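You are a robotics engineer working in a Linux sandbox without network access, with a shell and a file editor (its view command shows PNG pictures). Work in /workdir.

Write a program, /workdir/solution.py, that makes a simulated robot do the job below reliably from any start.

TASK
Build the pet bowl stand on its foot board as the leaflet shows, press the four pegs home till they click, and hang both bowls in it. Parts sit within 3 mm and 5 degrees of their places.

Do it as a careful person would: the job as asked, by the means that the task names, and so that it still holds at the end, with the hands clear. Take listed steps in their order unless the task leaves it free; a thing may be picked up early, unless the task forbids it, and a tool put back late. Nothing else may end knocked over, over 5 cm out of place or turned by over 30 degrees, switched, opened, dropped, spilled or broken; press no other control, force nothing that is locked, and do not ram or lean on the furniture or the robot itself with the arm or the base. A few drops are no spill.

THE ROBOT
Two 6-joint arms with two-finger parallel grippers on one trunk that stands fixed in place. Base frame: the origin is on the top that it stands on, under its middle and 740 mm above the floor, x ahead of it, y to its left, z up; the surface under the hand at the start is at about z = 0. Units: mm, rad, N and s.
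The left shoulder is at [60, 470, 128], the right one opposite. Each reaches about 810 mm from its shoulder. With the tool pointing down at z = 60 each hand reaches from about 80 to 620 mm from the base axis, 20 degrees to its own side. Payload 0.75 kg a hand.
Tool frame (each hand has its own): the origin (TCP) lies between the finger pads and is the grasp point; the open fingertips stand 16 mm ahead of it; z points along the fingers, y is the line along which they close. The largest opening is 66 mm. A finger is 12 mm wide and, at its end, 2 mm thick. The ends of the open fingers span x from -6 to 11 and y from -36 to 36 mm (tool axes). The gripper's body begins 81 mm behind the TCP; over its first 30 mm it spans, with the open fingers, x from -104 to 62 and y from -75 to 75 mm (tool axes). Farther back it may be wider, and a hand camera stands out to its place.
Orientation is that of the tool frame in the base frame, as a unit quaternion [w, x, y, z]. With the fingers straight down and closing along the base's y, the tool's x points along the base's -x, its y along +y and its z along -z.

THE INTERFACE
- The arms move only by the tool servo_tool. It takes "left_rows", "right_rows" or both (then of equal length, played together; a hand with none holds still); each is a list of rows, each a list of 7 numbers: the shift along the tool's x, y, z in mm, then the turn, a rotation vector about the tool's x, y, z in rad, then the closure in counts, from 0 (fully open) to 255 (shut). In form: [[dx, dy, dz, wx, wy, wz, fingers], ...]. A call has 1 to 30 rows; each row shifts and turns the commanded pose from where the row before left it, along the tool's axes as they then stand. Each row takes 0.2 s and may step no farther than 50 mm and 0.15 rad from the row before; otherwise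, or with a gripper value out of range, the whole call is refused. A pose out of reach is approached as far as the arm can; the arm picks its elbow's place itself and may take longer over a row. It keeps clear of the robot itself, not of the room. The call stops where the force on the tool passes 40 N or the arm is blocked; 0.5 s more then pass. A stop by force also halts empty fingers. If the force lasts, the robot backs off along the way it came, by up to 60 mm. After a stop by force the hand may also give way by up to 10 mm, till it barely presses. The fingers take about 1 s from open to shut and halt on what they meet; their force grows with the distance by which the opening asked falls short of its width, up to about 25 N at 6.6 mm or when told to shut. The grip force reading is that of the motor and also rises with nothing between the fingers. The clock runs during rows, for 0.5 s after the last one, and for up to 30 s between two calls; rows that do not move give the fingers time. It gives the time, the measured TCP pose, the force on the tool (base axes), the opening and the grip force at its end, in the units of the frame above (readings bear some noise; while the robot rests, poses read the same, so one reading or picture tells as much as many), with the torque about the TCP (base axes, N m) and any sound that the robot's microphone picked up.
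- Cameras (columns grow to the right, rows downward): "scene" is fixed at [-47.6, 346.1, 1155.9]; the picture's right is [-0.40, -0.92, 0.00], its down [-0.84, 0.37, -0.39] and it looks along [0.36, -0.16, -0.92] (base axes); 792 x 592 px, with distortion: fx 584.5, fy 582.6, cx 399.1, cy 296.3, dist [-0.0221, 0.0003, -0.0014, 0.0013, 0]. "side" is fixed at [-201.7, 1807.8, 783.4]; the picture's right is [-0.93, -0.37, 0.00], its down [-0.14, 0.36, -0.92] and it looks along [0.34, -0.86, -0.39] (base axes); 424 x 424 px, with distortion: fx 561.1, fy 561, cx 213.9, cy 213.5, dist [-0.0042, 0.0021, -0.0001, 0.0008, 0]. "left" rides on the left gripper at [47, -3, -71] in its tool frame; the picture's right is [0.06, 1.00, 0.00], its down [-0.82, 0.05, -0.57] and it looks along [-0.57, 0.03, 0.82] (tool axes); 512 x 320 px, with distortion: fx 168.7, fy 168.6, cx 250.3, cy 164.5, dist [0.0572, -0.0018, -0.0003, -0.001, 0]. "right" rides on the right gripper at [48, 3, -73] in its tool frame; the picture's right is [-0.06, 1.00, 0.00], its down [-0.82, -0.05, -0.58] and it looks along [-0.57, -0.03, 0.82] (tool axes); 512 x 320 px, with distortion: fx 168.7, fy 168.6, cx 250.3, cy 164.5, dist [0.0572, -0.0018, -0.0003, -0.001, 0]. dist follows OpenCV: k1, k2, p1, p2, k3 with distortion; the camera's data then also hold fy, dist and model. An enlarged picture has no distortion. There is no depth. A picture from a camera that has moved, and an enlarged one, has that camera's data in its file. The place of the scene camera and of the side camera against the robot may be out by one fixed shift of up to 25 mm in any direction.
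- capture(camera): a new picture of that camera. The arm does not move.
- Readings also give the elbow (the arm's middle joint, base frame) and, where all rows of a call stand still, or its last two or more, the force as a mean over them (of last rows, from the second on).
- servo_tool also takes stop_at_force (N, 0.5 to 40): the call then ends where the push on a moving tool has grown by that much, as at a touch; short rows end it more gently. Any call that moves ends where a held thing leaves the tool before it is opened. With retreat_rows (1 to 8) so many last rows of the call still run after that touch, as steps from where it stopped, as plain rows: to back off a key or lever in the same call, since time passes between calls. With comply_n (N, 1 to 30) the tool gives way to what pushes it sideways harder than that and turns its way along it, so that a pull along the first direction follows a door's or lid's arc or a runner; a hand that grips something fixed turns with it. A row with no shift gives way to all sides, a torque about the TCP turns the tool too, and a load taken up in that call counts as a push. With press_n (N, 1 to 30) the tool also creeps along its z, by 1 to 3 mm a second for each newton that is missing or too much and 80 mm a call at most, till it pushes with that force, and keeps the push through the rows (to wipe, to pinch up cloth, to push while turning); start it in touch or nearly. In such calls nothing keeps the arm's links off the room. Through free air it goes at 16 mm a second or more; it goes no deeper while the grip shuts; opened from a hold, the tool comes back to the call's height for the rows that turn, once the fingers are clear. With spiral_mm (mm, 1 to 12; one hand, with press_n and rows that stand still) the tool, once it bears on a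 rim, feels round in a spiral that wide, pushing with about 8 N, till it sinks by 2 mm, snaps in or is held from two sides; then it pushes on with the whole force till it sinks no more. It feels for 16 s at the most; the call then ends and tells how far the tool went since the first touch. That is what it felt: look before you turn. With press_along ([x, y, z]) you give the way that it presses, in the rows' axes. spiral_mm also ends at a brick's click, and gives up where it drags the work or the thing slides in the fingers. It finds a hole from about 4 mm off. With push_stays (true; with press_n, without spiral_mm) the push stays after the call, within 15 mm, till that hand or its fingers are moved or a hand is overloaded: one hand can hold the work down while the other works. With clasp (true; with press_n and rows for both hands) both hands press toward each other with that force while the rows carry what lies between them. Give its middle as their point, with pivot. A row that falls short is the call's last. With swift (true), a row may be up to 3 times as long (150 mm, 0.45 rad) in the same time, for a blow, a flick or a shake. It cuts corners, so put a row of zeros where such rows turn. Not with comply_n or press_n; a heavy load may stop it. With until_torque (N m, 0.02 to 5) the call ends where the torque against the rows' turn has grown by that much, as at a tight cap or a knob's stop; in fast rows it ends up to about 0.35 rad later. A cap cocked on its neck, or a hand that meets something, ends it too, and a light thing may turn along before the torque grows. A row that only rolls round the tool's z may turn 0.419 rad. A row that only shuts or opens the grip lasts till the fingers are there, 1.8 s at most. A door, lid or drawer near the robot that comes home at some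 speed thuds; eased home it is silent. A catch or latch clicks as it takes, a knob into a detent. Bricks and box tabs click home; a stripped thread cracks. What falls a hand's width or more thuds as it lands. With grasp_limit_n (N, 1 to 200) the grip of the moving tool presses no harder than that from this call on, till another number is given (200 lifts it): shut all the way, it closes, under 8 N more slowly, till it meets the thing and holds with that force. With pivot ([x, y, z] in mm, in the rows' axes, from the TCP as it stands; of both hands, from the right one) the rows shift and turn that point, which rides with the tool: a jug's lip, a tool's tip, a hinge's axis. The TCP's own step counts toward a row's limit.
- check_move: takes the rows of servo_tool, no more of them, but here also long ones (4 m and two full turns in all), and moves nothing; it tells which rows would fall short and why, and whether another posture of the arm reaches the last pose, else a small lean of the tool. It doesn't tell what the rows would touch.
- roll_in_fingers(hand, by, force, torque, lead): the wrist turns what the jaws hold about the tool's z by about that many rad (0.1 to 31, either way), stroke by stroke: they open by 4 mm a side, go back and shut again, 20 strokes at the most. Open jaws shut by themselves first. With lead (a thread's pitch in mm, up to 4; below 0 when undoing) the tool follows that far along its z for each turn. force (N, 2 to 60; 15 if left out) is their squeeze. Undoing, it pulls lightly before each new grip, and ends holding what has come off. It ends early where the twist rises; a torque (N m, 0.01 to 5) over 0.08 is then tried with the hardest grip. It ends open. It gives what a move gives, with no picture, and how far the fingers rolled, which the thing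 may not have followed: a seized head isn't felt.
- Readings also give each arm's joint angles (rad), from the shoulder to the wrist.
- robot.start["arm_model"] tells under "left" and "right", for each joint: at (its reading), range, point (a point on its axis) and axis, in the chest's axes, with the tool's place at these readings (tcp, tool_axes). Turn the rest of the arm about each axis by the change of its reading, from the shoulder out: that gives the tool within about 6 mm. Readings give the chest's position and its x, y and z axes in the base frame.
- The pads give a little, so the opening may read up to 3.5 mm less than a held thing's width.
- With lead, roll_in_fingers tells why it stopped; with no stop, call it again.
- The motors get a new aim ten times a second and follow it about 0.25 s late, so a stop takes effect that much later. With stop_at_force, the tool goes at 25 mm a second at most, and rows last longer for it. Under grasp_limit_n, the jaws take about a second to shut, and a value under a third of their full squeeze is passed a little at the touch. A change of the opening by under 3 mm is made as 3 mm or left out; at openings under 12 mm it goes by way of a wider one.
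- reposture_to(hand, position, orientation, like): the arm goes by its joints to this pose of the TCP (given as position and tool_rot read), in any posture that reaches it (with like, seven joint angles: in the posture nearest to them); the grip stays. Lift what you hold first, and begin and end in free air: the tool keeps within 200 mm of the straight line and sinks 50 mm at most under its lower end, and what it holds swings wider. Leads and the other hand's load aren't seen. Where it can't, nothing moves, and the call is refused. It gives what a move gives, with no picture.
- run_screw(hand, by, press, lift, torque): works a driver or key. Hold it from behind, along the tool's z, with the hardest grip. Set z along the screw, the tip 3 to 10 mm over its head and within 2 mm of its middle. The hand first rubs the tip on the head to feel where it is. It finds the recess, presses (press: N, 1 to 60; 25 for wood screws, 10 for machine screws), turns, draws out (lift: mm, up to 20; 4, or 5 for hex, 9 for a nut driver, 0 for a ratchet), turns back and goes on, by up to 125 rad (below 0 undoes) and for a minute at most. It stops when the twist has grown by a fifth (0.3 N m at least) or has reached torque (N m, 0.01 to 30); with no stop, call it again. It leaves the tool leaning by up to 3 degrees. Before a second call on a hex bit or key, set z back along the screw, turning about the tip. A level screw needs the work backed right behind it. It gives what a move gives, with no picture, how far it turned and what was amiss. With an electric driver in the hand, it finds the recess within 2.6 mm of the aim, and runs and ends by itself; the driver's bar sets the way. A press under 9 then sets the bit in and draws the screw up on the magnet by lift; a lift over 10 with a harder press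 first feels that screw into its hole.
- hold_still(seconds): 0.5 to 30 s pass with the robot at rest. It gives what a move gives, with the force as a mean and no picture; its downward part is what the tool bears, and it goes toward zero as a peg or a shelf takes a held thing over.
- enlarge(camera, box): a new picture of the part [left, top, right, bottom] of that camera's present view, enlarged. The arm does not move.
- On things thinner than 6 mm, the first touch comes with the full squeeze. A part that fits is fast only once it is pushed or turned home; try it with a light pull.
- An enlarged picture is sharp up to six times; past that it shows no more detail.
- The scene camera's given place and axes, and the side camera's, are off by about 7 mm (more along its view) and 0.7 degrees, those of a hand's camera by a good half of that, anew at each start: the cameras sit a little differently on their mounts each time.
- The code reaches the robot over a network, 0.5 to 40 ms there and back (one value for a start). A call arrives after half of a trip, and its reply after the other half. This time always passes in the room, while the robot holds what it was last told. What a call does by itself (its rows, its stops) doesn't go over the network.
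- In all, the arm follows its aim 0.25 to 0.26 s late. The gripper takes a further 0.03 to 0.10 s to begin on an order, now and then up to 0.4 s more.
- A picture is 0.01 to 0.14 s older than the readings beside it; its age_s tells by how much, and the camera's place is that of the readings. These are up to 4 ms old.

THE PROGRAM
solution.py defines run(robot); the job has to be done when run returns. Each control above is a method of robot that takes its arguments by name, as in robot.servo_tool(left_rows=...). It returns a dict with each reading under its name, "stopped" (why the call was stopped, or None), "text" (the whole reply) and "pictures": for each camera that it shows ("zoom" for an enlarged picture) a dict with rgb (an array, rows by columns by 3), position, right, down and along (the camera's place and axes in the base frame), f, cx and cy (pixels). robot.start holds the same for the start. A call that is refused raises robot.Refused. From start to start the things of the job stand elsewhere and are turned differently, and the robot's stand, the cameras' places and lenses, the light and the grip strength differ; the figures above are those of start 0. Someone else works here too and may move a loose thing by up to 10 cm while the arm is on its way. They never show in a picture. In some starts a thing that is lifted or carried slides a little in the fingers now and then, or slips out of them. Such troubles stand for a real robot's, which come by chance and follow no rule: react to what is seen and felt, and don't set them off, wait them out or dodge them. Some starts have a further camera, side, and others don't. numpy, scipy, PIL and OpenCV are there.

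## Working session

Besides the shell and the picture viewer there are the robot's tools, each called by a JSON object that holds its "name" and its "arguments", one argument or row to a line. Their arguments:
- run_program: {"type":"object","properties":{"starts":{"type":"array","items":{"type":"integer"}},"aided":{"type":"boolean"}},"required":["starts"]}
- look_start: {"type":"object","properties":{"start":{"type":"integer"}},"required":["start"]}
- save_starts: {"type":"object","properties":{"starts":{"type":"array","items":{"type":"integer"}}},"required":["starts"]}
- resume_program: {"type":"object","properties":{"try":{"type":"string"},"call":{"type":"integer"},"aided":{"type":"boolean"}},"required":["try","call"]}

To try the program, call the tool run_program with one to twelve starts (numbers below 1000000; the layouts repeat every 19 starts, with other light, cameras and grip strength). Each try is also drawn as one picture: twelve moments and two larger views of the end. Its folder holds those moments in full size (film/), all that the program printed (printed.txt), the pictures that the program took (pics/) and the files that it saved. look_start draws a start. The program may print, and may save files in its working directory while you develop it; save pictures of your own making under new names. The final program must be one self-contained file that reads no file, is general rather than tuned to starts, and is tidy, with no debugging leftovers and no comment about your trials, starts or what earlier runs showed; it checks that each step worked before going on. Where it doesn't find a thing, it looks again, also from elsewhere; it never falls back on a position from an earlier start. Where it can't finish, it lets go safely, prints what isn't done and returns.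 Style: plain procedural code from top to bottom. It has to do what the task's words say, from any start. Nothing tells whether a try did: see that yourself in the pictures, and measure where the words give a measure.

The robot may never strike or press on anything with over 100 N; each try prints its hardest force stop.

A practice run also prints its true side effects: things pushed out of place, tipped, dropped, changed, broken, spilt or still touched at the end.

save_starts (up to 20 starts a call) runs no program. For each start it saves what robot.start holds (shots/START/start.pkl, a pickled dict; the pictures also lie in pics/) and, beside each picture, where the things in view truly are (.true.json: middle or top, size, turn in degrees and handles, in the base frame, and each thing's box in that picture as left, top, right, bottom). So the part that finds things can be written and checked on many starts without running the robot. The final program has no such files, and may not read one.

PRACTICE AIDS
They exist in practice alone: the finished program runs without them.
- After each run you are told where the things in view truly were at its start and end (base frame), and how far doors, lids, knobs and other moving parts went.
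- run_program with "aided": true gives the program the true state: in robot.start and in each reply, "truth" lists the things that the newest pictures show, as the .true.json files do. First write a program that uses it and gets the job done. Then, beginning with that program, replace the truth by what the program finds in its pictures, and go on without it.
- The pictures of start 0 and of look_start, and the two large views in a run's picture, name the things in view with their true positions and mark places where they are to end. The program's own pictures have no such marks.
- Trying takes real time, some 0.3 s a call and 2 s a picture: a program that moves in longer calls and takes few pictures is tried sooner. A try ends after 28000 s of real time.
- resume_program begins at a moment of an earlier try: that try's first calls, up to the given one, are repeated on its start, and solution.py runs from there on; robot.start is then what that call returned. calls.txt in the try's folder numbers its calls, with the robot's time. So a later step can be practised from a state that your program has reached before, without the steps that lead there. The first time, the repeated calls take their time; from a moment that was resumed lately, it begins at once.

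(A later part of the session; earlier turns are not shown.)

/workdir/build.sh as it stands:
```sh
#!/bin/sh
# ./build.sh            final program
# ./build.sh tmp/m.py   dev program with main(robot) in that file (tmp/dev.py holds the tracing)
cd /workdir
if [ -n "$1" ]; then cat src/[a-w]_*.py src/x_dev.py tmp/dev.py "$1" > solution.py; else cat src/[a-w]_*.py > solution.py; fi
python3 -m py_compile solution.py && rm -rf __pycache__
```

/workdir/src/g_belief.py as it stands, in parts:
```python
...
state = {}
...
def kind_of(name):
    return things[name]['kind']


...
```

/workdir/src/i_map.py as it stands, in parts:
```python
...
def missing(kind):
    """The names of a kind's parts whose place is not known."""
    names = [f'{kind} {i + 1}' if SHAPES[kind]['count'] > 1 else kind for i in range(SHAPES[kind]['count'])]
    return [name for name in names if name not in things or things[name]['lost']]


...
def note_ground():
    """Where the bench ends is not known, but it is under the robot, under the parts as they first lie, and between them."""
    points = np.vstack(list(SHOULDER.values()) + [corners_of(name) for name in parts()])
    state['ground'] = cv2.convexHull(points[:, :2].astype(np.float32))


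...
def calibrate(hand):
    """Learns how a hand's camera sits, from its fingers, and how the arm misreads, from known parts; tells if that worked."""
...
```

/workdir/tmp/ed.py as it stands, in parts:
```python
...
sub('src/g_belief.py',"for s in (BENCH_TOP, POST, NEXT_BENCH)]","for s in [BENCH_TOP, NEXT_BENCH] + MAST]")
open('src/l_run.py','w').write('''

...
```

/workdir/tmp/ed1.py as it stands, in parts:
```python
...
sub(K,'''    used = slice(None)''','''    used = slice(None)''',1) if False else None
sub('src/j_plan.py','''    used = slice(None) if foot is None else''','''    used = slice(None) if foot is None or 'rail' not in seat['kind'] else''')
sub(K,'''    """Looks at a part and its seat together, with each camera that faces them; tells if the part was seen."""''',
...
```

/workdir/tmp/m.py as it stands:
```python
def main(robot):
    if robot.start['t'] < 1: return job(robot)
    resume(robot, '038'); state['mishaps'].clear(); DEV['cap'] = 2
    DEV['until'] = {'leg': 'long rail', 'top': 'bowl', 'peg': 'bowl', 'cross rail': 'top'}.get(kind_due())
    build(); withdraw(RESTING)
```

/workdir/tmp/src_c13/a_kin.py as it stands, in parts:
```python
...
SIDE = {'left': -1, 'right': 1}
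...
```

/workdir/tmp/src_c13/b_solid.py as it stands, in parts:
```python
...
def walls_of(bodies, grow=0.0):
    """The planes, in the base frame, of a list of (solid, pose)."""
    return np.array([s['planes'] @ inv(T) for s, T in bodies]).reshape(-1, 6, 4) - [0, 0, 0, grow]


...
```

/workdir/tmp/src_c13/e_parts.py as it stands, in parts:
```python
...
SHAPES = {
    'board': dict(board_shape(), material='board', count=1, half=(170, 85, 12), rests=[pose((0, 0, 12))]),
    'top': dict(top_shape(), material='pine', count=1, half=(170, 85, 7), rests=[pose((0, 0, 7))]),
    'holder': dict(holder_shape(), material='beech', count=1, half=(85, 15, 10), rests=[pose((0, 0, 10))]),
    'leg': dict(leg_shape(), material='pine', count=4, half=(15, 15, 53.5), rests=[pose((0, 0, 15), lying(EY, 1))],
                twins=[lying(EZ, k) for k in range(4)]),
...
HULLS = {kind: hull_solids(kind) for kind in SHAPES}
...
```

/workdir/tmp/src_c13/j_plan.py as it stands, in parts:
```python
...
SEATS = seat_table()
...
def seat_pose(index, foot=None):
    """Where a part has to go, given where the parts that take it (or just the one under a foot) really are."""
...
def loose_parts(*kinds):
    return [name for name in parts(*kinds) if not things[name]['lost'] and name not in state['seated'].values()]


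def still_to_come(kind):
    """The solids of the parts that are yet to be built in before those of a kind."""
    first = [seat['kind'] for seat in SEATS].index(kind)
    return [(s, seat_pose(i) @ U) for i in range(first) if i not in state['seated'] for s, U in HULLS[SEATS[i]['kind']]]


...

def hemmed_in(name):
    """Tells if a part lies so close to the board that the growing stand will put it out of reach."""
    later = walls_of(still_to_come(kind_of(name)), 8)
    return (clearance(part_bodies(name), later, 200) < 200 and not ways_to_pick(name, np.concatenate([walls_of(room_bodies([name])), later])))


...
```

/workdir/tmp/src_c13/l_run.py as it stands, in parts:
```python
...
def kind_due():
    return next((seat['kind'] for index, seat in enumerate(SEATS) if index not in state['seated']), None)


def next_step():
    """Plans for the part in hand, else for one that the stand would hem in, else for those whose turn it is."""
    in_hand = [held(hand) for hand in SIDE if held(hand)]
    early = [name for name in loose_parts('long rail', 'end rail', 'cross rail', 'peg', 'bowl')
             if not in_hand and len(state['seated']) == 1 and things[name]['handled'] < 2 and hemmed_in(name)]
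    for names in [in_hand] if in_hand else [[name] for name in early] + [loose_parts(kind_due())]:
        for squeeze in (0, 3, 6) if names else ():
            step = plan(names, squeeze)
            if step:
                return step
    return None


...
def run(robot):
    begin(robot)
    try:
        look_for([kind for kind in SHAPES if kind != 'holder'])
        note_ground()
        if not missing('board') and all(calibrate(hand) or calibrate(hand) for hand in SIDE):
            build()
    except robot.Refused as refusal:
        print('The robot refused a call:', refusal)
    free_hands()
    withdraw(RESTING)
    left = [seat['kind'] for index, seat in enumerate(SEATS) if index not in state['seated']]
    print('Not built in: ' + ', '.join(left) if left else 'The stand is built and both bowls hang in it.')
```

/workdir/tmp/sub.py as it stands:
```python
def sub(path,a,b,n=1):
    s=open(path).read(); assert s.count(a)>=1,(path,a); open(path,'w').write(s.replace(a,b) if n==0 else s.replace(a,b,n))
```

View /workdir/tmp/o.png

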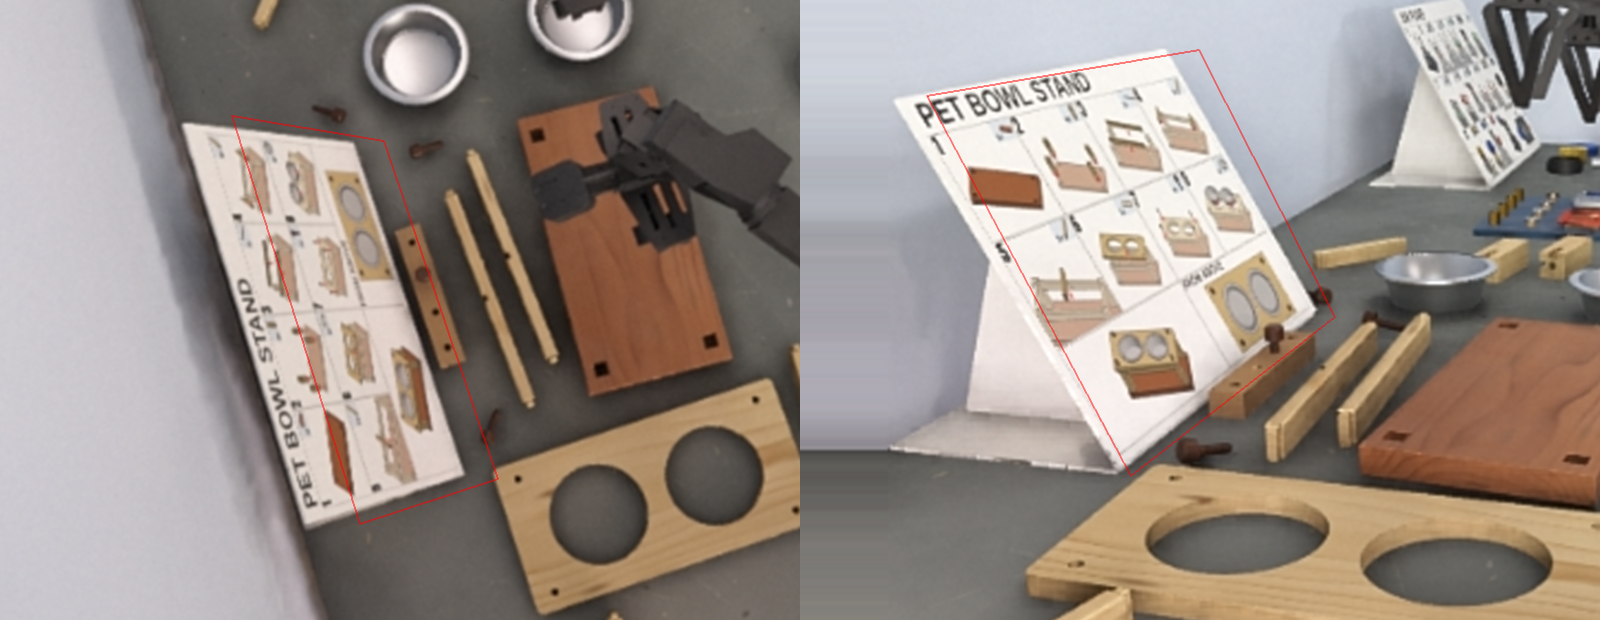

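```bash
cd /workdir && cat > tmp/e.py <<'EOF'
from sub import sub
sub('src/l_run.py','''        note_ground()
        if not missing('board') and all(calibrate(hand) or calibrate(hand) for hand in SIDE):
''','''        if not missing('board') and all(calibrate(hand) or calibrate(hand) for hand in SIDE):
            note_ground()
''')
sub('src/j_plan.py','''def still_to_come(kind):
    """The solids of the parts that are yet to be built in before those of a kind."""
    first = [seat['kind'] for seat in SEATS].index(kind)
    return [(s, seat_pose(i) @ U) for i in range(first) if i not in state['seated'] for s, U in HULLS[SEATS[i]['kind']]]
''','''def still_to_come(kind, own=False):
    """The solids of the parts that are yet to be built in before those of a kind; with own, of those too."""
    count = [seat['kind'] for seat in SEATS].index(kind) + own * SHAPES[kind]['count']
    return [(s, seat_pose(i) @ U) for i in range(count) if i not in state['seated'] for s, U in HULLS[SEATS[i]['kind']]]
''')
sub('src/j_plan.py','''def hemmed_in(name):
    """Tells if a part lies so close to the board that the growing stand will put it out of reach."""
    later = walls_of(still_to_come(kind_of(name)), 8)
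''','''def hemmed_in(name, own=False):
    """Tells if a part lies so close to the board that the growing stand (with own: with the parts of its kind) will put it out of reach."""
    later = walls_of(still_to_come(kind_of(name), own), 8)
''')
sub('src/l_run.py','''    """Plans for the part in hand, else for one that the stand would hem in, else for those whose turn it is."""
''','''    """Plans for the part in hand, else for one that the stand would hem in, else for those whose turn it is, the hardest to get first."""
''')
sub('src/l_run.py','''    for names in [in_hand] if in_hand else [[name] for name in early] + [loose_parts(kind_due())]:
''','''    due = loose_parts(kind_due())
    urgent = [name for name in due if not in_hand and len(due) > 1 and hemmed_in(name, True)]
    for names in [in_hand] if in_hand else [[name] for name in early] + [urgent, due]:
''')
EOF
PYTHONPATH=tmp python3 tmp/e.py; cat tmp/sim.py; grep -n "REPLY" runs/043_start252/dbg.txt | cut -c1-160 | head; for r in runs/043_*; do echo -n "${r: -3}: "; grep -cE "thud" $r/dbg.txt | tr '\n' ' '; grep -E "(travel|slide|pick|place|pass_on|put_down) .*-> [a-z]" $r/dbg.txt | sed -E 's/.*-> //; s/ cpu.*//; s/ *$//' | sort | uniq -c | tr -s ' \n' ' '; echo; done
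```

```text
exec(open('tmp/meas.py').read())
KIND={'foot board':'board','stand leg':'leg','long rail':'long rail','end rail':'end rail','narrow cross rail':'cross rail','two-hole stand top':'top','steel pet bowl':'bowl','dark peg':'peg'}
class Fake:
    def __init__(s,st): s.start=st
def world(k):
    """belief from the saved start picture by the program's own finder + truth"""
    st=pickle.load(open('shots/%d/start.pkl'%k,'rb')); begin(Fake(st)); state.update(seated={0:'board'},mishaps={})
    tr=json.load(open('shots/%d/pics/000_scene.true.json'%k))['things']
    return st,tr
def fill(k):
    st,tr=world(k); rng=np.random.default_rng(k)
    for t in tr:
        kind=KIND[t['name']]; c=np.array(t['centre'])
        if t['tilt']>45:
            T=pose([c[0],c[1],0])@turned(EZ,t['yaw']-90)@SHAPES[kind]['rests'][0]
            if kind=='leg': T=T@turned(EZ,rng.choice([180,90]))
        else: T=pose(c)@turned(EZ,t['yaw'])
        hang(missing(kind)[0],None,T,doubt(1,1),kind=kind,lost=False,handled=0)
    v=state['lens']['scene']; v['frame']='scene camera'
    from scipy.optimize import least_squares
    C=np.array([t['centre'] for t in tr if 'box' in t and t['name'] in('dark peg','stand leg','end rail','narrow cross rail')]); U=np.array([np.reshape(t['box'],(2,2)).mean(0) for t in tr if 'box' in t and t['name'] in('dark peg','stand leg','end rail','narrow cross rail')])
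    r=least_squares(lambda x:np.r_[(project(dict(v,T=v['T']@twist(x)),C)-U).ravel(),x/[14,14,18,.014,.014,.014]],np.zeros(6),loss='soft_l1',x_scale=[1,1,1,.001,.001,.001])
    v['T']=v['T']@twist(r.x); things['scene camera']['T']=v['T']
    note_ground(); state['fixtures']=find_leaflet(v,unexplained(v))
import os,signal
ONLY=os.environ.get('ONLY','').split(',')
def play_plan(k):
    fill(k); out=[]; t0=time.time(); early=[n for n in loose_parts() if kind_of(n) not in('leg','top') and hemmed_in(n)]
    while len(out)<90:
        h=next((h for h in SIDE if held(h)),None)
        kind=next((s['kind'] for i,s in enumerate(SEATS) if i not in state['seated']),None)
        if kind is None: break
        names=[held(h)] if h else [early.pop()] if early else loose_parts(kind)
        if not names: state['seated'][empty_seats(kind)[0]]='none'; continue
        kind=kind_of(names[0]); seats=empty_seats(kind); s=None; t=time.time()
        if not ONLY[0] or kind[:2] in ONLY:
            for sq in (0,3,6):
                s=plan(names,sq)
                if s: break
            if sq: out.append('SQ%d'%sq)
            if not s: out.append('NONE(%s %s)'%(kind,[locate(n)[:2,3].round().tolist() for n in names]))
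        dt=time.time()-t
        if s is None:
            if not still_to_come(kind): things[names[0]].update(parent=None,T=seat_pose(seats[0])); state['seated'][seats[0]]=names[0]
            else: things[names[0]].update(T=locate(names[0]),parent=None)
            continue
        h=s['hand']; tag='(%.0fs)'%dt if dt>8 else ''
        if s['do']=='pick':
            out.append('|%s%s %s%.0f%s'%(kind[:2],'*'*bool(still_to_come(kind)),h[0].upper(),tilt_of(locate(s['name'])@s['grasp']['T']),tag))
            things[s['name']].update(parent=h,T=inv(s['grasp']['T'])); arms[h]['width']=s['grasp']['width']
        elif s['do']=='pass':
            n=held(h); things[n].update(parent=OTHER[h],T=inv(s['grasp']['T'])); arms[OTHER[h]]['width']=s['grasp']['width']; out.append('pass'+tag); things[n]['handled']+=1
        elif s['do']=='put down':
            things[held(h)]['handled']+=1; things[held(h)].update(parent=None,T=s['at']); out.append('put'+tag)
        else:
            n=held(h); P=seat_pose(s['seat']); out.append('>%s%.0f%s'%(h[0].upper(),tilt_of(P@inv(s['turn'])@inv(things[n]['T'])),tag))
            things[n].update(parent=None,T=P); state['seated'][s['seat']]=n
    print(k,' '.join(out),'%.0fs'%(time.time()-t0),flush=True)
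if __name__=='__main__' and len(sys.argv)>1:
    for k in sys.argv[1:]: play_plan(int(k))
534:258   323 REPLY servo_tool ['the left tool went since the first touch: [-2.2, 4.2, -3.6]']
1842:807   837 REPLY servo_tool ['heard: snap']
2062:914   932 REPLY servo_tool ['stopped in row 4 (right hand): the force on the tool passed its limit at 40 N (the readings are from after the stop); the comm
2090:929   949 REPLY servo_tool ['heard: snap']
2291:1012  1047 REPLY servo_tool ['heard: snap']
2458:1093  1138 REPLY servo_tool ['heard: snap']
249: 0  1 out of reach 
251: 0 
252: 0  1 lies otherwise 
253: 0 
254: 0  2 lies otherwise 
256: 0  1 fell short 2 lies otherwise 
257: 0  1 not there 
261: 0 
262: 0 
263: 0  1 does not go in 4 lies otherwise 1 not there 
264: 0  1 lies otherwise 
265: 0  2 lies otherwise 
```

```bash
cd /workdir && cat > tmp/e.py <<'EOF'
from sub import sub
sub('tmp/sim.py',"[early.pop()] if early else loose_parts(kind)","[early.pop()] if early else [n for n in loose_parts(kind) if len(loose_parts(kind))>1 and hemmed_in(n,True)] or loose_parts(kind)")
EOF
PYTHONPATH=tmp python3 tmp/e.py; (ONLY=lo,pe OMP_NUM_THREADS=1 python3 tmp/sim.py 0 1 2 3 4 5 6 7 8 9 > tmp/s1.txt 2>&1 &  ONLY=lo,pe OMP_NUM_THREADS=1 python3 tmp/sim.py 10 11 12 13 14 15 16 17 18 > tmp/s2.txt 2>&1; wait); cat tmp/s1.txt tmp/s2.txt | cut -c1-200
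```

```text
0 |lo L0 >L0 |lo L20 >L20 |pe R38 >R42 |pe L20 put |pe L38 >L42 |pe R20 put |pe L38 >L42 15s
1 |lo L20 >L20 |lo R20 put |lo R0 >R0 |pe L20 >L20 |pe L38 >L42 |pe L15 put |pe L38 >L42 14s
2 |lo L20 >L20 |lo L20 put |lo L0 >L0 |pe L38 >L42 |pe L0 put |pe L38 >L42 |pe L20 put |pe L38 >L42 18s
3 |lo L20 >L20 |lo R20 put |lo L20 >L20 |pe R38 >R42 |pe L20 put |pe L38 >L42 |pe R15 put |pe R38 >R42 18s
4 |lo L20 >L20 |lo R35 put |lo R20 >R20 |pe R38 >R42 |pe R0 put |pe R38 >R42 |pe L20 put |pe L38 >L42 18s
5 |lo L0 >L0 |lo L0 >L0 |pe L20 >L20 |pe L0 put |pe L38 >L42 |pe R25 put |pe R38 >R42 15s
6 |lo L0 >L0 |lo L20 >L20 |pe L20 put |pe L38 >L42 |pe R0 put |pe R38 >R42 |pe R15 put |pe L20 put |pe L38 >L42 27s
7 |lo L0 >L0 |lo L0 >L0 |pe L38 >L42 |pe L38 >L42 |pe L20 put |pe L38 >L42 11s
8 |pe* L25 put |pe* L15 put |lo L0 >L0 |lo L0 >L0 |pe R38 >R42 |pe R38 >R42 |pe L25 put |pe L38 >L42 23s
9 |lo L0 >L0 |lo L20 >L20 |pe L20 >L20 |pe L20 >L20 |pe L38 >L42 4s
10 |lo L0 >L0 |lo L20 put |lo L0 >L0 |pe L0 put |pe L38 >L42 |pe L20 put |pe L38 >L42 |pe L15 put |pe L38 >L42 21s
11 SQ3 |pe* R20 put |lo* R35 put |lo R0 >R0 |lo L20 >L20 |pe L20 >L20 |pe R38 >R42 |pe L15 put |pe L38 >L42 17s
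12 |lo L0 >L0 |lo L20 >L20 |pe R38 >R42 |pe R38 >R42 |pe R40 put |pe R0 put |pe L38 >L42 15s
13 |lo R20 >R20 |lo R35 put |lo R20 >R20 |pe L38 >L42 |pe R38 >R42 |pe L20 put |pe L38 >L42 14s
14 |lo L0 >L0 |lo L0 >L0 |pe R38 >R42 |pe L0 put |pe L38 >L42 |pe L20 put |pe L38 >L42 17s
15 |lo L0 >L0 |lo R20 >R20 |pe L0 put |pe L38 >L42 |pe L0 put |pe L38 >L42 |pe R38 >R42 16s
16 |lo L0 >L0 |lo L0 >L0 |pe L20 >L20 |pe R15 put |pe R38 >R42 |pe L15 put |pe L38 >L42 15s
17 |lo L0 >L0 |lo L20 >L20 |pe L20 put |pe L38 >L42 |pe R15 put |pe R38 >R42 |pe R40 put |pe L38 >L42 21s
18 |lo L0 >L0 |lo L20 >L20 |pe L38 >L42 |pe L15 put |pe L38 >L42 |pe R25 put |pe R38 >R42 16s
```

```bash
cd /workdir && ./build.sh tmp/m.py
python3 -c "import ast;ast.parse(open('solution.py').read())"
```

```text
(no output)
```

{"name": "run_program", "arguments": {
  "starts": [282,266,267,269,274,277,278,279,268,271,283,270]
}}

```text
start 282: the program ran to its end; ended at 1307 s after 1205 calls; force stops 0; side effects: none; picture: runs/044_start282/film.png
truly, at the start (base frame, mm): foot board middle [321.0, 114.0, 12.0], turned -95.0 degrees; stand leg middle [145.0, -233.0, 15.0], turned -152.0 degrees; stand leg middle [278.0, -343.0, 15.0], turned 175.0 degrees; stand leg middle [370.0, -356.0, 15.0], turned 178.0 degrees; stand leg middle [438.0, -326.0, 15.0], turned 179.0 degrees; long rail middle [452.0, 92.0, 14.0], turned -88.0 degrees; end rail middle [181.0, 357.0, 14.0], turned -95.0 degrees; long rail middle [493.0, 131.0, 14.0], turned -88.0 degrees; end rail middle [493.0, 568.0, 14.0], turned 74.0 degrees; narrow cross rail middle [613.0, -334.0, 10.0], turned 51.0 degrees; two-hole stand top middle [386.0, 408.0, 7.0], turned 179.0 degrees; steel pet bowl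 middle [276.0, -164.0, 20.0], turned -86.0 degrees; steel pet bowl middle [481.0, -176.0, 20.0], turned -86.0 degrees; dark peg middle [539.0, 273.0, 7.0], turned -79.0 degrees; dark peg middle [505.0, -69.0, 7.0], turned -129.0 degrees; dark peg middle [558.0, 83.0, 25.0], turned -90.0 degrees
truly, at the end (base frame, mm): foot board middle [321.0, 114.0, 12.0], turned -95.0 degrees; stand leg middle [398.0, 253.0, 61.0], turned 175.0 degrees; stand leg middle [267.0, 264.0, 61.0], turned -95.0 degrees; stand leg middle [243.0, -25.0, 61.0], turned -5.0 degrees; stand leg middle [375.0, -36.0, 61.0], turned 85.0 degrees; long rail middle [255.0, 119.0, 100.0], turned -95.0 degrees; end rail middle [309.0, -31.0, 100.0], turned -5.0 degrees; long rail middle [387.0, 108.0, 100.0], turned 85.0 degrees; end rail middle [333.0, 258.0, 100.0], turned -5.0 degrees; narrow cross rail middle [321.0, 114.0, 104.0], turned 175.0 degrees; two-hole stand top middle [321.0, 114.0, 121.0], turned 85.0 degrees; steel pet bowl middle [315.0, 43.0, 111.0], turned -135.0 degrees; steel pet bowl middle [326.0, 184.0, 111.0], turned -3.0 degrees; dark peg middle [398.0, 253.0, 119.0], turned -126.0 degrees; dark peg middle [267.0, 264.0, 120.0], turned -104.0 degrees; dark peg middle [243.0, -25.0, 119.0], turned -79.0 degrees
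The stand is built and both bowls hang in it.
seated 16 cpu 151 wall 2244

start 266: the program ran to its end; ended at 1245 s after 1169 calls; force stops 0; side effects: none; picture: runs/044_start266/film.png
truly, at the start (base frame, mm): foot board middle [242.0, 259.0, 12.0], turned 8.0 degrees; stand leg middle [148.0, -167.0, 15.0], turned -148.0 degrees; stand leg middle [264.0, -238.0, 15.0], turned 175.0 degrees; stand leg middle [366.0, -226.0, 15.0], turned 175.0 degrees; stand leg middle [451.0, -144.0, 15.0], turned -173.0 degrees; long rail middle [468.0, 215.0, 14.0], turned -88.0 degrees; end rail middle [192.0, 693.0, 14.0], turned -135.0 degrees; long rail middle [505.0, 205.0, 14.0], turned -90.0 degrees; end rail middle [616.0, 666.0, 14.0], turned -11.0 degrees; narrow cross rail middle [574.0, -298.0, 10.0], turned -122.0 degrees; two-hole stand top middle [335.0, 531.0, 7.0], turned 4.0 degrees; steel pet bowl middle [285.0, -64.0, 20.0], turned 17.0 degrees; steel pet bowl middle [557.0, -112.0, 20.0], turned -99.0 degrees; dark peg middle [627.0, 483.0, 7.0], turned 62.0 degrees; dark peg middle [351.0, 69.0, 7.0], turned 24.0 degrees; dark peg middle [489.0, 5.0, 7.0], turned -50.0 degrees
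truly, at the end (base frame, mm): foot board middle [241.0, 260.0, 12.0], turned 8.0 degrees; stand leg middle [106.0, 175.0, 60.0], turned 8.0 degrees; stand leg middle [393.0, 213.0, 60.0], turned 97.0 degrees; stand leg middle [88.0, 306.0, 60.0], turned -82.0 degrees; stand leg middle [376.0, 344.0, 60.0], turned -172.0 degrees; long rail middle [232.0, 325.0, 100.0], turned -172.0 degrees; end rail middle [385.0, 279.0, 100.0], turned 97.0 degrees; long rail middle [250.0, 194.0, 100.0], turned 8.0 degrees; end rail middle [97.0, 240.0, 100.0], turned -82.0 degrees; narrow cross rail middle [241.0, 259.0, 104.0], turned -82.0 degrees; two-hole stand top middle [240.0, 260.0, 121.0], turned 7.0 degrees; steel pet bowl middle [171.0, 251.0, 111.0], turned 36.0 degrees; steel pet bowl middle [310.0, 269.0, 111.0], turned -102.0 degrees; dark peg middle [376.0, 344.0, 119.0], turned -150.0 degrees; dark peg middle [393.0, 213.0, 119.0], turned -111.0 degrees; dark peg middle [106.0, 175.0, 119.0], turned -144.0 degrees
The stand is built and both bowls hang in it.
seated 16 cpu 129 wall 2155

start 267: the program ran to its end; ended at 1248 s after 1159 calls; force stops 0; side effects: none; picture: runs/044_start267/film.png
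truly, at the start (base frame, mm): foot board middle [204.0, -27.0, 12.0], turned 96.0 degrees; stand leg middle [295.0, -280.0, 15.0], turned -171.0 degrees; stand leg middle [297.0, -448.0, 15.0], turned 168.0 degrees; stand leg middle [367.0, -396.0, 15.0], turned -177.0 degrees; stand leg middle [430.0, -364.0, 15.0], turned -172.0 degrees; long rail middle [459.0, -28.0, 14.0], turned -93.0 degrees; end rail middle [171.0, 365.0, 14.0], turned -106.0 degrees; long rail middle [416.0, -5.0, 14.0], turned -87.0 degrees; end rail middle [397.0, 425.0, 14.0], turned 0.0 degrees; narrow cross rail middle [580.0, -448.0, 10.0], turned -178.0 degrees; two-hole stand top middle [395.0, 300.0, 7.0], turned 0.0 degrees; steel pet bowl middle [124.0, -301.0, 20.0], turned -8.0 degrees; steel pet bowl middle [527.0, -297.0, 20.0], turned -90.0 degrees; dark peg middle [517.0, 123.0, 25.0], turned -75.0 degrees; dark peg middle [614.0, 285.0, 7.0], turned -11.0 degrees; dark peg middle [343.0, 17.0, 7.0], turned 112.0 degrees
truly, at the end (base frame, mm): foot board middle [204.0, -27.0, 12.0], turned 96.0 degrees; stand leg middle [286.0, -164.0, 60.0], turned 96.0 degrees; stand leg middle [122.0, 109.0, 60.0], turned -84.0 degrees; stand leg middle [154.0, -179.0, 60.0], turned 5.0 degrees; stand leg middle [253.0, 124.0, 60.0], turned -174.0 degrees; long rail middle [269.0, -20.0, 100.0], turned 96.0 degrees; end rail middle [220.0, -171.0, 100.0], turned 6.0 degrees; long rail middle [138.0, -35.0, 100.0], turned -84.0 degrees; end rail middle [188.0, 117.0, 100.0], turned -174.0 degrees; narrow cross rail middle [203.0, -27.0, 104.0], turned 6.0 degrees; two-hole stand top middle [204.0, -27.0, 121.0], turned 96.0 degrees; steel pet bowl middle [197.0, 43.0, 111.0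], turned -72.0 degrees; steel pet bowl middle [212.0, -97.0, 111.0], turned -112.0 degrees; dark peg middle [253.0, 124.0, 119.0], turned 51.0 degrees; dark peg middle [122.0, 109.0, 119.0], turned 11.0 degrees; dark peg middle [154.0, -179.0, 119.0], turned -65.0 degrees
bowl 2 place slipped out
The stand is built and both bowls hang in it.
seated 16 cpu 123 wall 2198

start 269: the program ran to its end; ended at 1318 s after 1199 calls; force stops 0; side effects: none; picture: runs/044_start269/film.png
truly, at the start (base frame, mm): foot board middle [343.0, 19.0, 12.0], turned -89.0 degrees; stand leg middle [229.0, -383.0, 15.0], turned -176.0 degrees; stand leg middle [320.0, -448.0, 15.0], turned -170.0 degrees; stand leg middle [371.0, -455.0, 15.0], turned -172.0 degrees; stand leg middle [429.0, -414.0, 15.0], turned -171.0 degrees; long rail middle [456.0, -114.0, 14.0], turned -89.0 degrees; end rail middle [429.0, 470.0, 14.0], turned 158.0 degrees; long rail middle [496.0, 2.0, 14.0], turned -91.0 degrees; end rail middle [558.0, 459.0, 14.0], turned -118.0 degrees; narrow cross rail middle [522.0, -346.0, 10.0], turned 49.0 degrees; two-hole stand top middle [395.0, 300.0, 7.0], turned 0.0 degrees; steel pet bowl middle [99.0, -173.0, 20.0], turned -169.0 degrees; steel pet bowl middle [348.0, -250.0, 20.0], turned -10.0 degrees; dark peg middle [602.0, 331.0, 7.0], turned -6.0 degrees; dark peg middle [576.0, -245.0, 7.0], turned 17.0 degrees; dark peg middle [542.0, -162.0, 7.0], turned -102.0 degrees
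truly, at the end (base frame, mm): foot board middle [343.0, 19.0, 12.0], turned -89.0 degrees; stand leg middle [276.0, 163.0, 60.0], turned -89.0 degrees; stand leg middle [411.0, -126.0, 60.0], turned 91.0 degrees; stand leg middle [279.0, -127.0, 60.0], turned 1.0 degrees; stand leg middle [407.0, 164.0, 60.0], turned -179.0 degrees; long rail middle [409.0, 20.0, 100.0], turned 91.0 degrees; end rail middle [345.0, -126.0, 100.0], turned 1.0 degrees; long rail middle [277.0, 18.0, 100.0], turned -89.0 degrees; end rail middle [342.0, 164.0, 100.0], turned -179.0 degrees; narrow cross rail middle [344.0, 19.0, 104.0], turned 1.0 degrees; two-hole stand top middle [344.0, 19.0, 121.0], turned 91.0 degrees; steel pet bowl middle [344.0, -52.0, 111.0], turned -136.0 degrees; steel pet bowl middle [342.0, 88.0, 111.0], turned -98.0 degrees; dark peg middle [407.0, 164.0, 119.0], turned -124.0 degrees; dark peg middle [279.0, -127.0, 119.0], turned -43.0 degrees; dark peg middle [276.0, 163.0, 119.0], turned 162.0 degrees
The stand is built and both bowls hang in it.
seated 16 cpu 126 wall 2153

start 274: the program ran to its end; ended at 1319 s after 1249 calls; force stops 0; side effects: none; picture: runs/044_start274/film.png
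truly, at the start (base frame, mm): foot board middle [335.0, 217.0, 12.0], turned -87.0 degrees; stand leg middle [165.0, -91.0, 15.0], turned -151.0 degrees; stand leg middle [204.0, -242.0, 15.0], turned -136.0 degrees; stand leg middle [365.0, -243.0, 15.0], turned -147.0 degrees; stand leg middle [437.0, -210.0, 15.0], turned -169.0 degrees; long rail middle [139.0, 224.0, 14.0], turned -67.0 degrees; end rail middle [151.0, 637.0, 14.0], turned -6.0 degrees; long rail middle [505.0, 205.0, 14.0], turned -90.0 degrees; end rail middle [518.0, 702.0, 14.0], turned -27.0 degrees; narrow cross rail middle [566.0, -306.0, 10.0], turned 55.0 degrees; two-hole stand top middle [371.0, 513.0, 7.0], turned -3.0 degrees; steel pet bowl middle [369.0, -56.0, 20.0], turned -173.0 degrees; steel pet bowl middle [648.0, -115.0, 20.0], turned -74.0 degrees; dark peg middle [466.0, 116.0, 7.0], turned -2.0 degrees; dark peg middle [683.0, 479.0, 7.0], turned 18.0 degrees; dark peg middle [543.0, 26.0, 7.0], turned 15.0 degrees
truly, at the end (base frame, mm): foot board middle [335.0, 216.0, 12.0], turned -87.0 degrees; stand leg middle [394.0, 364.0, 60.0], turned -177.0 degrees; stand leg middle [275.0, 69.0, 60.0], turned 2.0 degrees; stand leg middle [407.0, 74.0, 60.0], turned 92.0 degrees; stand leg middle [262.0, 358.0, 60.0], turned -88.0 degrees; end rail middle [341.0, 72.0, 100.0], turned 3.0 degrees; long rail middle [269.0, 214.0, 100.0], turned -87.0 degrees; end rail middle [328.0, 361.0, 100.0], turned 2.0 degrees; narrow cross rail middle [335.0, 217.0, 104.0], turned -177.0 degrees; two-hole stand top middle [335.0, 216.0, 121.0], turned -88.0 degrees; steel pet bowl middle [337.0, 146.0, 111.0], turned -126.0 degrees; steel pet bowl middle [332.0, 287.0, 111.0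], turned 120.0 degrees; dark peg middle [407.0, 74.0, 119.0], turned -144.0 degrees; dark peg middle [262.0, 358.0, 119.0], turned -137.0 degrees; dark peg middle [394.0, 364.0, 119.0], turned -130.0 degrees; dark peg middle [275.0, 69.0, 119.0], turned -137.0 degrees
cross rail pick not there
The stand is built and both bowls hang in it.
seated 16 cpu 145 wall 2559

start 277: the program ran to its end; ended at 1257 s after 1257 calls; force stops 0; side effects: none; picture: runs/044_start277/film.png
truly, at the start (base frame, mm): foot board middle [250.0, 32.0, 12.0], turned 174.0 degrees; stand leg middle [240.0, -459.0, 15.0], turned -157.0 degrees; stand leg middle [308.0, -452.0, 15.0], turned -161.0 degrees; stand leg middle [379.0, -444.0, 15.0], turned -174.0 degrees; stand leg middle [438.0, -458.0, 15.0], turned -172.0 degrees; long rail middle [456.0, 17.0, 14.0], turned -91.0 degrees; end rail middle [316.0, 434.0, 14.0], turned 173.0 degrees; long rail middle [501.0, 58.0, 14.0], turned -87.0 degrees; end rail middle [276.0, 513.0, 14.0], turned -16.0 degrees; narrow cross rail middle [564.0, -444.0, 10.0], turned -150.0 degrees; two-hole stand top middle [401.0, 297.0, 7.0], turned -1.0 degrees; steel pet bowl middle [194.0, -257.0, 20.0], turned 113.0 degrees; steel pet bowl middle [461.0, -270.0, 20.0], turned -85.0 degrees; dark peg middle [553.0, 77.0, 25.0], turned -89.0 degrees; dark peg middle [557.0, 165.0, 7.0], turned -3.0 degrees; dark peg middle [591.0, -258.0, 7.0], turned 127.0 degrees
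truly, at the end (base frame, mm): foot board middle [249.0, 34.0, 12.0], turned 175.0 degrees; stand leg middle [388.0, -46.0, 60.0], turned 85.0 degrees; stand leg middle [99.0, -18.0, 60.0], turned -5.0 degrees; stand leg middle [400.0, 86.0, 60.0], turned 175.0 degrees; stand leg middle [111.0, 113.0, 60.0], turned -95.0 degrees; long rail middle [243.0, -32.0, 100.0], turned -5.0 degrees; end rail middle [394.0, 20.0, 100.0], turned -95.0 degrees; long rail middle [256.0, 100.0, 100.0], turned 175.0 degrees; end rail middle [105.0, 48.0, 100.0], turned 85.0 degrees; narrow cross rail middle [250.0, 34.0, 104.0], turned -95.0 degrees; two-hole stand top middle [249.0, 34.0, 121.0], turned -5.0 degrees; steel pet bowl middle [179.0, 39.0, 111.0], turned 74.0 degrees; steel pet bowl middle [320.0, 27.0, 111.0], turned -154.0 degrees; dark peg middle [400.0, 86.0, 119.0], turned -20.0 degrees; dark peg middle [99.0, -18.0, 119.0], turned 69.0 degrees; dark peg middle [111.0, 113.0, 119.0], turned -90.0 degrees
The stand is built and both bowls hang in it.
seated 16 cpu 123 wall 2248

start 278: the program ran to its end; ended at 1333 s after 1224 calls; force stops 0; side effects: none; picture: runs/044_start278/film.png
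truly, at the start (base frame, mm): foot board middle [338.0, 109.0, 12.0], turned -92.0 degrees; stand leg middle [182.0, -301.0, 15.0], turned -140.0 degrees; stand leg middle [279.0, -266.0, 15.0], turned -161.0 degrees; stand leg middle [376.0, -335.0, 15.0], turned -160.0 degrees; stand leg middle [465.0, -308.0, 15.0], turned 172.0 degrees; long rail middle [468.0, 123.0, 14.0], turned -93.0 degrees; end rail middle [385.0, 529.0, 14.0], turned 174.0 degrees; long rail middle [505.0, 105.0, 14.0], turned -90.0 degrees; end rail middle [536.0, 558.0, 14.0], turned 74.0 degrees; narrow cross rail middle [528.0, -157.0, 10.0], turned 64.0 degrees; two-hole stand top middle [381.0, 397.0, 7.0], turned 0.0 degrees; steel pet bowl middle [151.0, -35.0, 20.0], turned 83.0 degrees; steel pet bowl middle [399.0, -167.0, 20.0], turned -87.0 degrees; dark peg middle [540.0, -71.0, 7.0], turned 179.0 degrees; dark peg middle [638.0, -135.0, 7.0], turned -73.0 degrees; dark peg middle [653.0, -229.0, 7.0], turned -51.0 degrees
truly, at the end (base frame, mm): foot board middle [337.0, 109.0, 12.0], turned -93.0 degrees; stand leg middle [396.0, -39.0, 60.0], turned 87.0 degrees; stand leg middle [410.0, 251.0, 60.0], turned 177.0 degrees; stand leg middle [278.0, 257.0, 60.0], turned -93.0 degrees; stand leg middle [264.0, -33.0, 60.0], turned -3.0 degrees; long rail middle [271.0, 112.0, 100.0], turned -93.0 degrees; end rail middle [330.0, -36.0, 100.0], turned -3.0 degrees; long rail middle [403.0, 106.0, 100.0], turned 87.0 degrees; end rail middle [344.0, 254.0, 100.0], turned -3.0 degrees; narrow cross rail middle [337.0, 109.0, 104.0], turned 177.0 degrees; two-hole stand top middle [337.0, 109.0, 121.0], turned -93.0 degrees; steel pet bowl middle [340.0, 179.0, 111.0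], turned -144.0 degrees; steel pet bowl middle [334.0, 39.0, 111.0], turned -123.0 degrees; dark peg middle [264.0, -33.0, 119.0], turned -140.0 degrees; dark peg middle [278.0, 257.0, 119.0], turned -131.0 degrees; dark peg middle [410.0, 251.0, 119.0], turned -126.0 degrees
The stand is built and both bowls hang in it.
seated 16 cpu 136 wall 2349

start 279: the program ran to its end; ended at 1261 s after 1114 calls; force stops 0; side effects: none; picture: runs/044_start279/film.png
truly, at the start (base frame, mm): foot board middle [322.0, 14.0, 12.0], turned -91.0 degrees; stand leg middle [220.0, -430.0, 15.0], turned 175.0 degrees; stand leg middle [303.0, -463.0, 15.0], turned -161.0 degrees; stand leg middle [371.0, -415.0, 15.0], turned -159.0 degrees; stand leg middle [456.0, -401.0, 15.0], turned -178.0 degrees; long rail middle [452.0, -35.0, 14.0], turned -92.0 degrees; end rail middle [611.0, 410.0, 14.0], turned -121.0 degrees; long rail middle [504.0, -4.0, 14.0], turned -84.0 degrees; end rail middle [270.0, 497.0, 14.0], turned 27.0 degrees; narrow cross rail middle [576.0, -428.0, 10.0], turned 93.0 degrees; two-hole stand top middle [334.0, 324.0, 7.0], turned -1.0 degrees; steel pet bowl middle [216.0, -252.0, 20.0], turned -5.0 degrees; steel pet bowl middle [414.0, -253.0, 20.0], turned 1.0 degrees; dark peg middle [553.0, -210.0, 7.0], turned 27.0 degrees; dark peg middle [539.0, 170.0, 7.0], turned 49.0 degrees; dark peg middle [464.0, 186.0, 7.0], turned 142.0 degrees
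truly, at the end (base frame, mm): foot board middle [321.0, 15.0, 12.0], turned -91.0 degrees; stand leg middle [253.0, -129.0, 60.0], turned -1.0 degrees; stand leg middle [389.0, 159.0, 60.0], turned 179.0 degrees; stand leg middle [384.0, -131.0, 60.0], turned 89.0 degrees; stand leg middle [257.0, 161.0, 60.0], turned -91.0 degrees; long rail middle [255.0, 15.0, 100.0], turned -91.0 degrees; end rail middle [319.0, -130.0, 100.0], turned -1.0 degrees; long rail middle [387.0, 14.0, 100.0], turned 89.0 degrees; end rail middle [323.0, 160.0, 100.0], turned -1.0 degrees; narrow cross rail middle [321.0, 15.0, 104.0], turned -1.0 degrees; two-hole stand top middle [321.0, 15.0, 121.0], turned 89.0 degrees; steel pet bowl middle [321.0, 86.0, 111.0], turned -22.0 degrees; steel pet bowl middle [319.0, -55.0, 111.0], turned -19.0 degrees; dark peg middle [384.0, -131.0, 119.0], turned -65.0 degrees; dark peg middle [389.0, 159.0, 119.0], turned -126.0 degrees; dark peg middle [257.0, 161.0, 119.0], turned -166.0 degrees
The stand is built and both bowls hang in it.
seated 16 cpu 133 wall 2100

start 268: the program ran to its end; ended at 1395 s after 1269 calls; force stops 0; side effects: none; picture: runs/044_start268/film.png
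truly, at the start (base frame, mm): foot board middle [287.0, 66.0, 12.0], turned -92.0 degrees; stand leg middle [242.0, -405.0, 15.0], turned -176.0 degrees; stand leg middle [303.0, -394.0, 15.0], turned -165.0 degrees; stand leg middle [374.0, -398.0, 15.0], turned -167.0 degrees; stand leg middle [479.0, -368.0, 15.0], turned -148.0 degrees; long rail middle [424.0, 18.0, 14.0], turned -84.0 degrees; end rail middle [285.0, 549.0, 14.0], turned -119.0 degrees; long rail middle [505.0, 55.0, 14.0], turned -90.0 degrees; end rail middle [123.0, 313.0, 14.0], turned -55.0 degrees; narrow cross rail middle [584.0, -296.0, 10.0], turned -52.0 degrees; two-hole stand top middle [379.0, 384.0, 7.0], turned 2.0 degrees; steel pet bowl middle [268.0, -216.0, 20.0], turned -98.0 degrees; steel pet bowl middle [437.0, -222.0, 20.0], turned -91.0 degrees; dark peg middle [421.0, 230.0, 7.0], turned 74.0 degrees; dark peg middle [490.0, 230.0, 7.0], turned 96.0 degrees; dark peg middle [540.0, 222.0, 7.0], turned -167.0 degrees
truly, at the end (base frame, mm): foot board middle [287.0, 66.0, 12.0], turned -92.0 degrees; stand leg middle [349.0, -81.0, 61.0], turned 88.0 degrees; stand leg middle [357.0, 209.0, 61.0], turned 179.0 degrees; stand leg middle [217.0, -77.0, 61.0], turned -2.0 degrees; stand leg middle [225.0, 213.0, 61.0], turned -92.0 degrees; long rail middle [221.0, 68.0, 100.0], turned -92.0 degrees; end rail middle [291.0, 211.0, 100.0], turned 178.0 degrees; long rail middle [353.0, 64.0, 100.0], turned 88.0 degrees; end rail middle [283.0, -79.0, 100.0], turned -2.0 degrees; narrow cross rail middle [287.0, 66.0, 104.0], turned -2.0 degrees; two-hole stand top middle [287.0, 67.0, 121.0], turned 88.0 degrees; steel pet bowl middle [289.0, 137.0, 111.0],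 turned -141.0 degrees; steel pet bowl middle [284.0, -4.0, 111.0], turned -109.0 degrees; dark peg middle [217.0, -77.0, 119.0], turned 79.0 degrees; dark peg middle [357.0, 209.0, 119.0], turned -166.0 degrees; dark peg middle [225.0, 213.0, 119.0], turned -155.0 degrees
bowl 2 place not in its seat
The stand is built and both bowls hang in it.
seated 16 cpu 150 wall 2388

start 271: the program ran to its end; ended at 1365 s after 1245 calls; force stops 1, the hardest at 40 N; side effects: none; picture: runs/044_start271/film.png
truly, at the start (base frame, mm): foot board middle [331.0, 104.0, 12.0], turned -88.0 degrees; stand leg middle [166.0, -271.0, 15.0], turned -156.0 degrees; stand leg middle [285.0, -354.0, 15.0], turned -145.0 degrees; stand leg middle [376.0, -321.0, 15.0], turned -172.0 degrees; stand leg middle [431.0, -334.0, 15.0], turned -177.0 degrees; long rail middle [455.0, 105.0, 14.0], turned -90.0 degrees; end rail middle [177.0, 212.0, 14.0], turned -86.0 degrees; long rail middle [500.0, 104.0, 14.0], turned -88.0 degrees; end rail middle [460.0, 596.0, 14.0], turned 6.0 degrees; narrow cross rail middle [638.0, -230.0, 10.0], turned 75.0 degrees; two-hole stand top middle [441.0, 423.0, 7.0], turned 0.0 degrees; steel pet bowl middle [283.0, -164.0, 20.0], turned -92.0 degrees; steel pet bowl middle [448.0, -174.0, 20.0], turned -93.0 degrees; dark peg middle [544.0, 183.0, 25.0], turned -87.0 degrees; dark peg middle [506.0, -67.0, 7.0], turned 94.0 degrees; dark peg middle [486.0, 283.0, 7.0], turned 41.0 degrees
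truly, at the end (base frame, mm): foot board middle [331.0, 104.0, 12.0], turned -88.0 degrees; stand leg middle [392.0, 251.0, 60.0], turned -178.0 degrees; stand leg middle [403.0, -39.0, 60.0], turned 92.0 degrees; stand leg middle [271.0, -44.0, 60.0], turned 2.0 degrees; long rail middle [266.0, 101.0, 100.0], turned -88.0 degrees; end rail middle [337.0, -41.0, 100.0], turned 2.0 degrees; long rail middle [398.0, 106.0, 100.0], turned 92.0 degrees; end rail middle [326.0, 249.0, 100.0], turned 2.0 degrees; narrow cross rail middle [332.0, 104.0, 104.0], turned -178.0 degrees; two-hole stand top middle [331.0, 104.0, 121.0], turned 92.0 degrees; steel pet bowl middle [333.0, 32.0, 111.0], turned -62.0 degrees; steel pet bowl middle [329.0, 174.0, 111.0], turned -164.0 degrees; dark peg middle [392.0, 251.0, 120.0], turned -87.0 degrees; dark peg middle [403.0, -39.0, 119.0], turned -151.0 degrees; dark peg middle [260.0, 246.0, 119.0], turned -161.0 degrees; dark peg middle [271.0, -44.0, 119.0], turned -140.0 degrees
bowl 1 place not in its seat
The stand is built and both bowls hang in it.
seated 16 cpu 141 wall 2367

start 283: the program ran to its end; ended at 1246 s after 1151 calls; force stops 0; side effects: none; picture: runs/044_start283/film.png
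truly, at the start (base frame, mm): foot board middle [285.0, 89.0, 12.0], turned -89.0 degrees; stand leg middle [143.0, -241.0, 15.0], turned 158.0 degrees; stand leg middle [293.0, -341.0, 15.0], turned 176.0 degrees; stand leg middle [383.0, -326.0, 15.0], turned -170.0 degrees; stand leg middle [453.0, -319.0, 15.0], turned -173.0 degrees; long rail middle [435.0, 111.0, 14.0], turned 93.0 degrees; end rail middle [280.0, 512.0, 14.0], turned 1.0 degrees; long rail middle [502.0, 106.0, 14.0], turned -95.0 degrees; end rail middle [362.0, 571.0, 14.0], turned -163.0 degrees; narrow cross rail middle [462.0, -132.0, 10.0], turned 87.0 degrees; two-hole stand top middle [334.0, 388.0, 7.0], turned -3.0 degrees; steel pet bowl middle [299.0, -168.0, 20.0], turned -86.0 degrees; steel pet bowl middle [566.0, -280.0, 20.0], turned -2.0 degrees; dark peg middle [570.0, 359.0, 7.0], turned -91.0 degrees; dark peg middle [541.0, -15.0, 7.0], turned 118.0 degrees; dark peg middle [415.0, -128.0, 7.0], turned -38.0 degrees
truly, at the end (base frame, mm): foot board middle [285.0, 89.0, 12.0], turned -89.0 degrees; stand leg middle [347.0, 235.0, 60.0], turned -178.0 degrees; stand leg middle [355.0, -55.0, 60.0], turned 91.0 degrees; stand leg middle [223.0, -58.0, 60.0], turned 1.0 degrees; stand leg middle [215.0, 232.0, 60.0], turned -89.0 degrees; long rail middle [351.0, 90.0, 100.0], turned 91.0 degrees; end rail middle [289.0, -57.0, 100.0], turned -179.0 degrees; long rail middle [219.0, 87.0, 100.0], turned -89.0 degrees; end rail middle [282.0, 233.0, 100.0], turned -179.0 degrees; narrow cross rail middle [285.0, 88.0, 104.0], turned -179.0 degrees; two-hole stand top middle [285.0, 89.0, 121.0], turned -89.0 degrees; steel pet bowl middle [287.0, 19.0, 111.0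], turned -129.0 degrees; steel pet bowl middle [283.0, 158.0, 111.0], turned -31.0 degrees; dark peg middle [215.0, 232.0, 119.0], turned 158.0 degrees; dark peg middle [355.0, -55.0, 119.0], turned 176.0 degrees; dark peg middle [347.0, 235.0, 119.0], turned 136.0 degrees
The stand is built and both bowls hang in it.
seated 16 cpu 135 wall 2125

start 270: the program ran to its end; ended at 1568 s after 1476 calls; force stops 0; side effects: none; picture: runs/044_start270/film.png
truly, at the start (base frame, mm): foot board middle [283.0, -15.0, 12.0], turned 91.0 degrees; stand leg middle [211.0, -451.0, 15.0], turned 179.0 degrees; stand leg middle [302.0, -460.0, 15.0], turned -168.0 degrees; stand leg middle [362.0, -435.0, 15.0], turned -158.0 degrees; stand leg middle [447.0, -461.0, 15.0], turned -136.0 degrees; long rail middle [434.0, -14.0, 14.0], turned -80.0 degrees; end rail middle [265.0, 493.0, 14.0], turned -93.0 degrees; long rail middle [501.0, 19.0, 14.0], turned -87.0 degrees; end rail middle [490.0, 488.0, 14.0], turned 158.0 degrees; narrow cross rail middle [625.0, -447.0, 10.0], turned 0.0 degrees; two-hole stand top middle [397.0, 295.0, 7.0], turned -2.0 degrees; steel pet bowl middle [274.0, -275.0, 20.0], turned -92.0 degrees; steel pet bowl middle [455.0, -271.0, 20.0], turned -95.0 degrees; dark peg middle [554.0, 165.0, 7.0], turned 16.0 degrees; dark peg middle [440.0, -178.0, 7.0], turned 133.0 degrees; dark peg middle [579.0, -319.0, 7.0], turned -42.0 degrees
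truly, at the end (base frame, mm): foot board middle [283.0, -14.0, 12.0], turned 91.0 degrees; stand leg middle [352.0, -158.0, 61.0], turned 91.0 degrees; stand leg middle [345.0, 132.0, 61.0], turned -179.0 degrees; stand leg middle [213.0, 129.0, 61.0], turned -89.0 degrees; stand leg middle [220.0, -161.0, 61.0], turned 1.0 degrees; long rail middle [217.0, -16.0, 100.0], turned -89.0 degrees; end rail middle [286.0, -160.0, 100.0], turned 1.0 degrees; long rail middle [349.0, -13.0, 100.0], turned 91.0 degrees; end rail middle [280.0, 130.0, 100.0], turned -179.0 degrees; narrow cross rail middle [283.0, -15.0, 104.0], turned 1.0 degrees; two-hole stand top middle [283.0, -15.0, 121.0], turned 91.0 degrees; steel pet bowl middle [281.0, 55.0, 111.0], turned -138.0 degrees; steel pet bowl middle [285.0, -85.0, 111.0], turned -122.0 degrees; dark peg middle [345.0, 132.0, 119.0], turned 111.0 degrees; dark peg middle [213.0, 129.0, 119.0], turned -58.0 degrees; dark peg middle [352.0, -158.0, 119.0], turned -129.0 degrees
cross rail place not in its seat
The stand is built and both bowls hang in it.
seated 16 cpu 157 wall 2663
```

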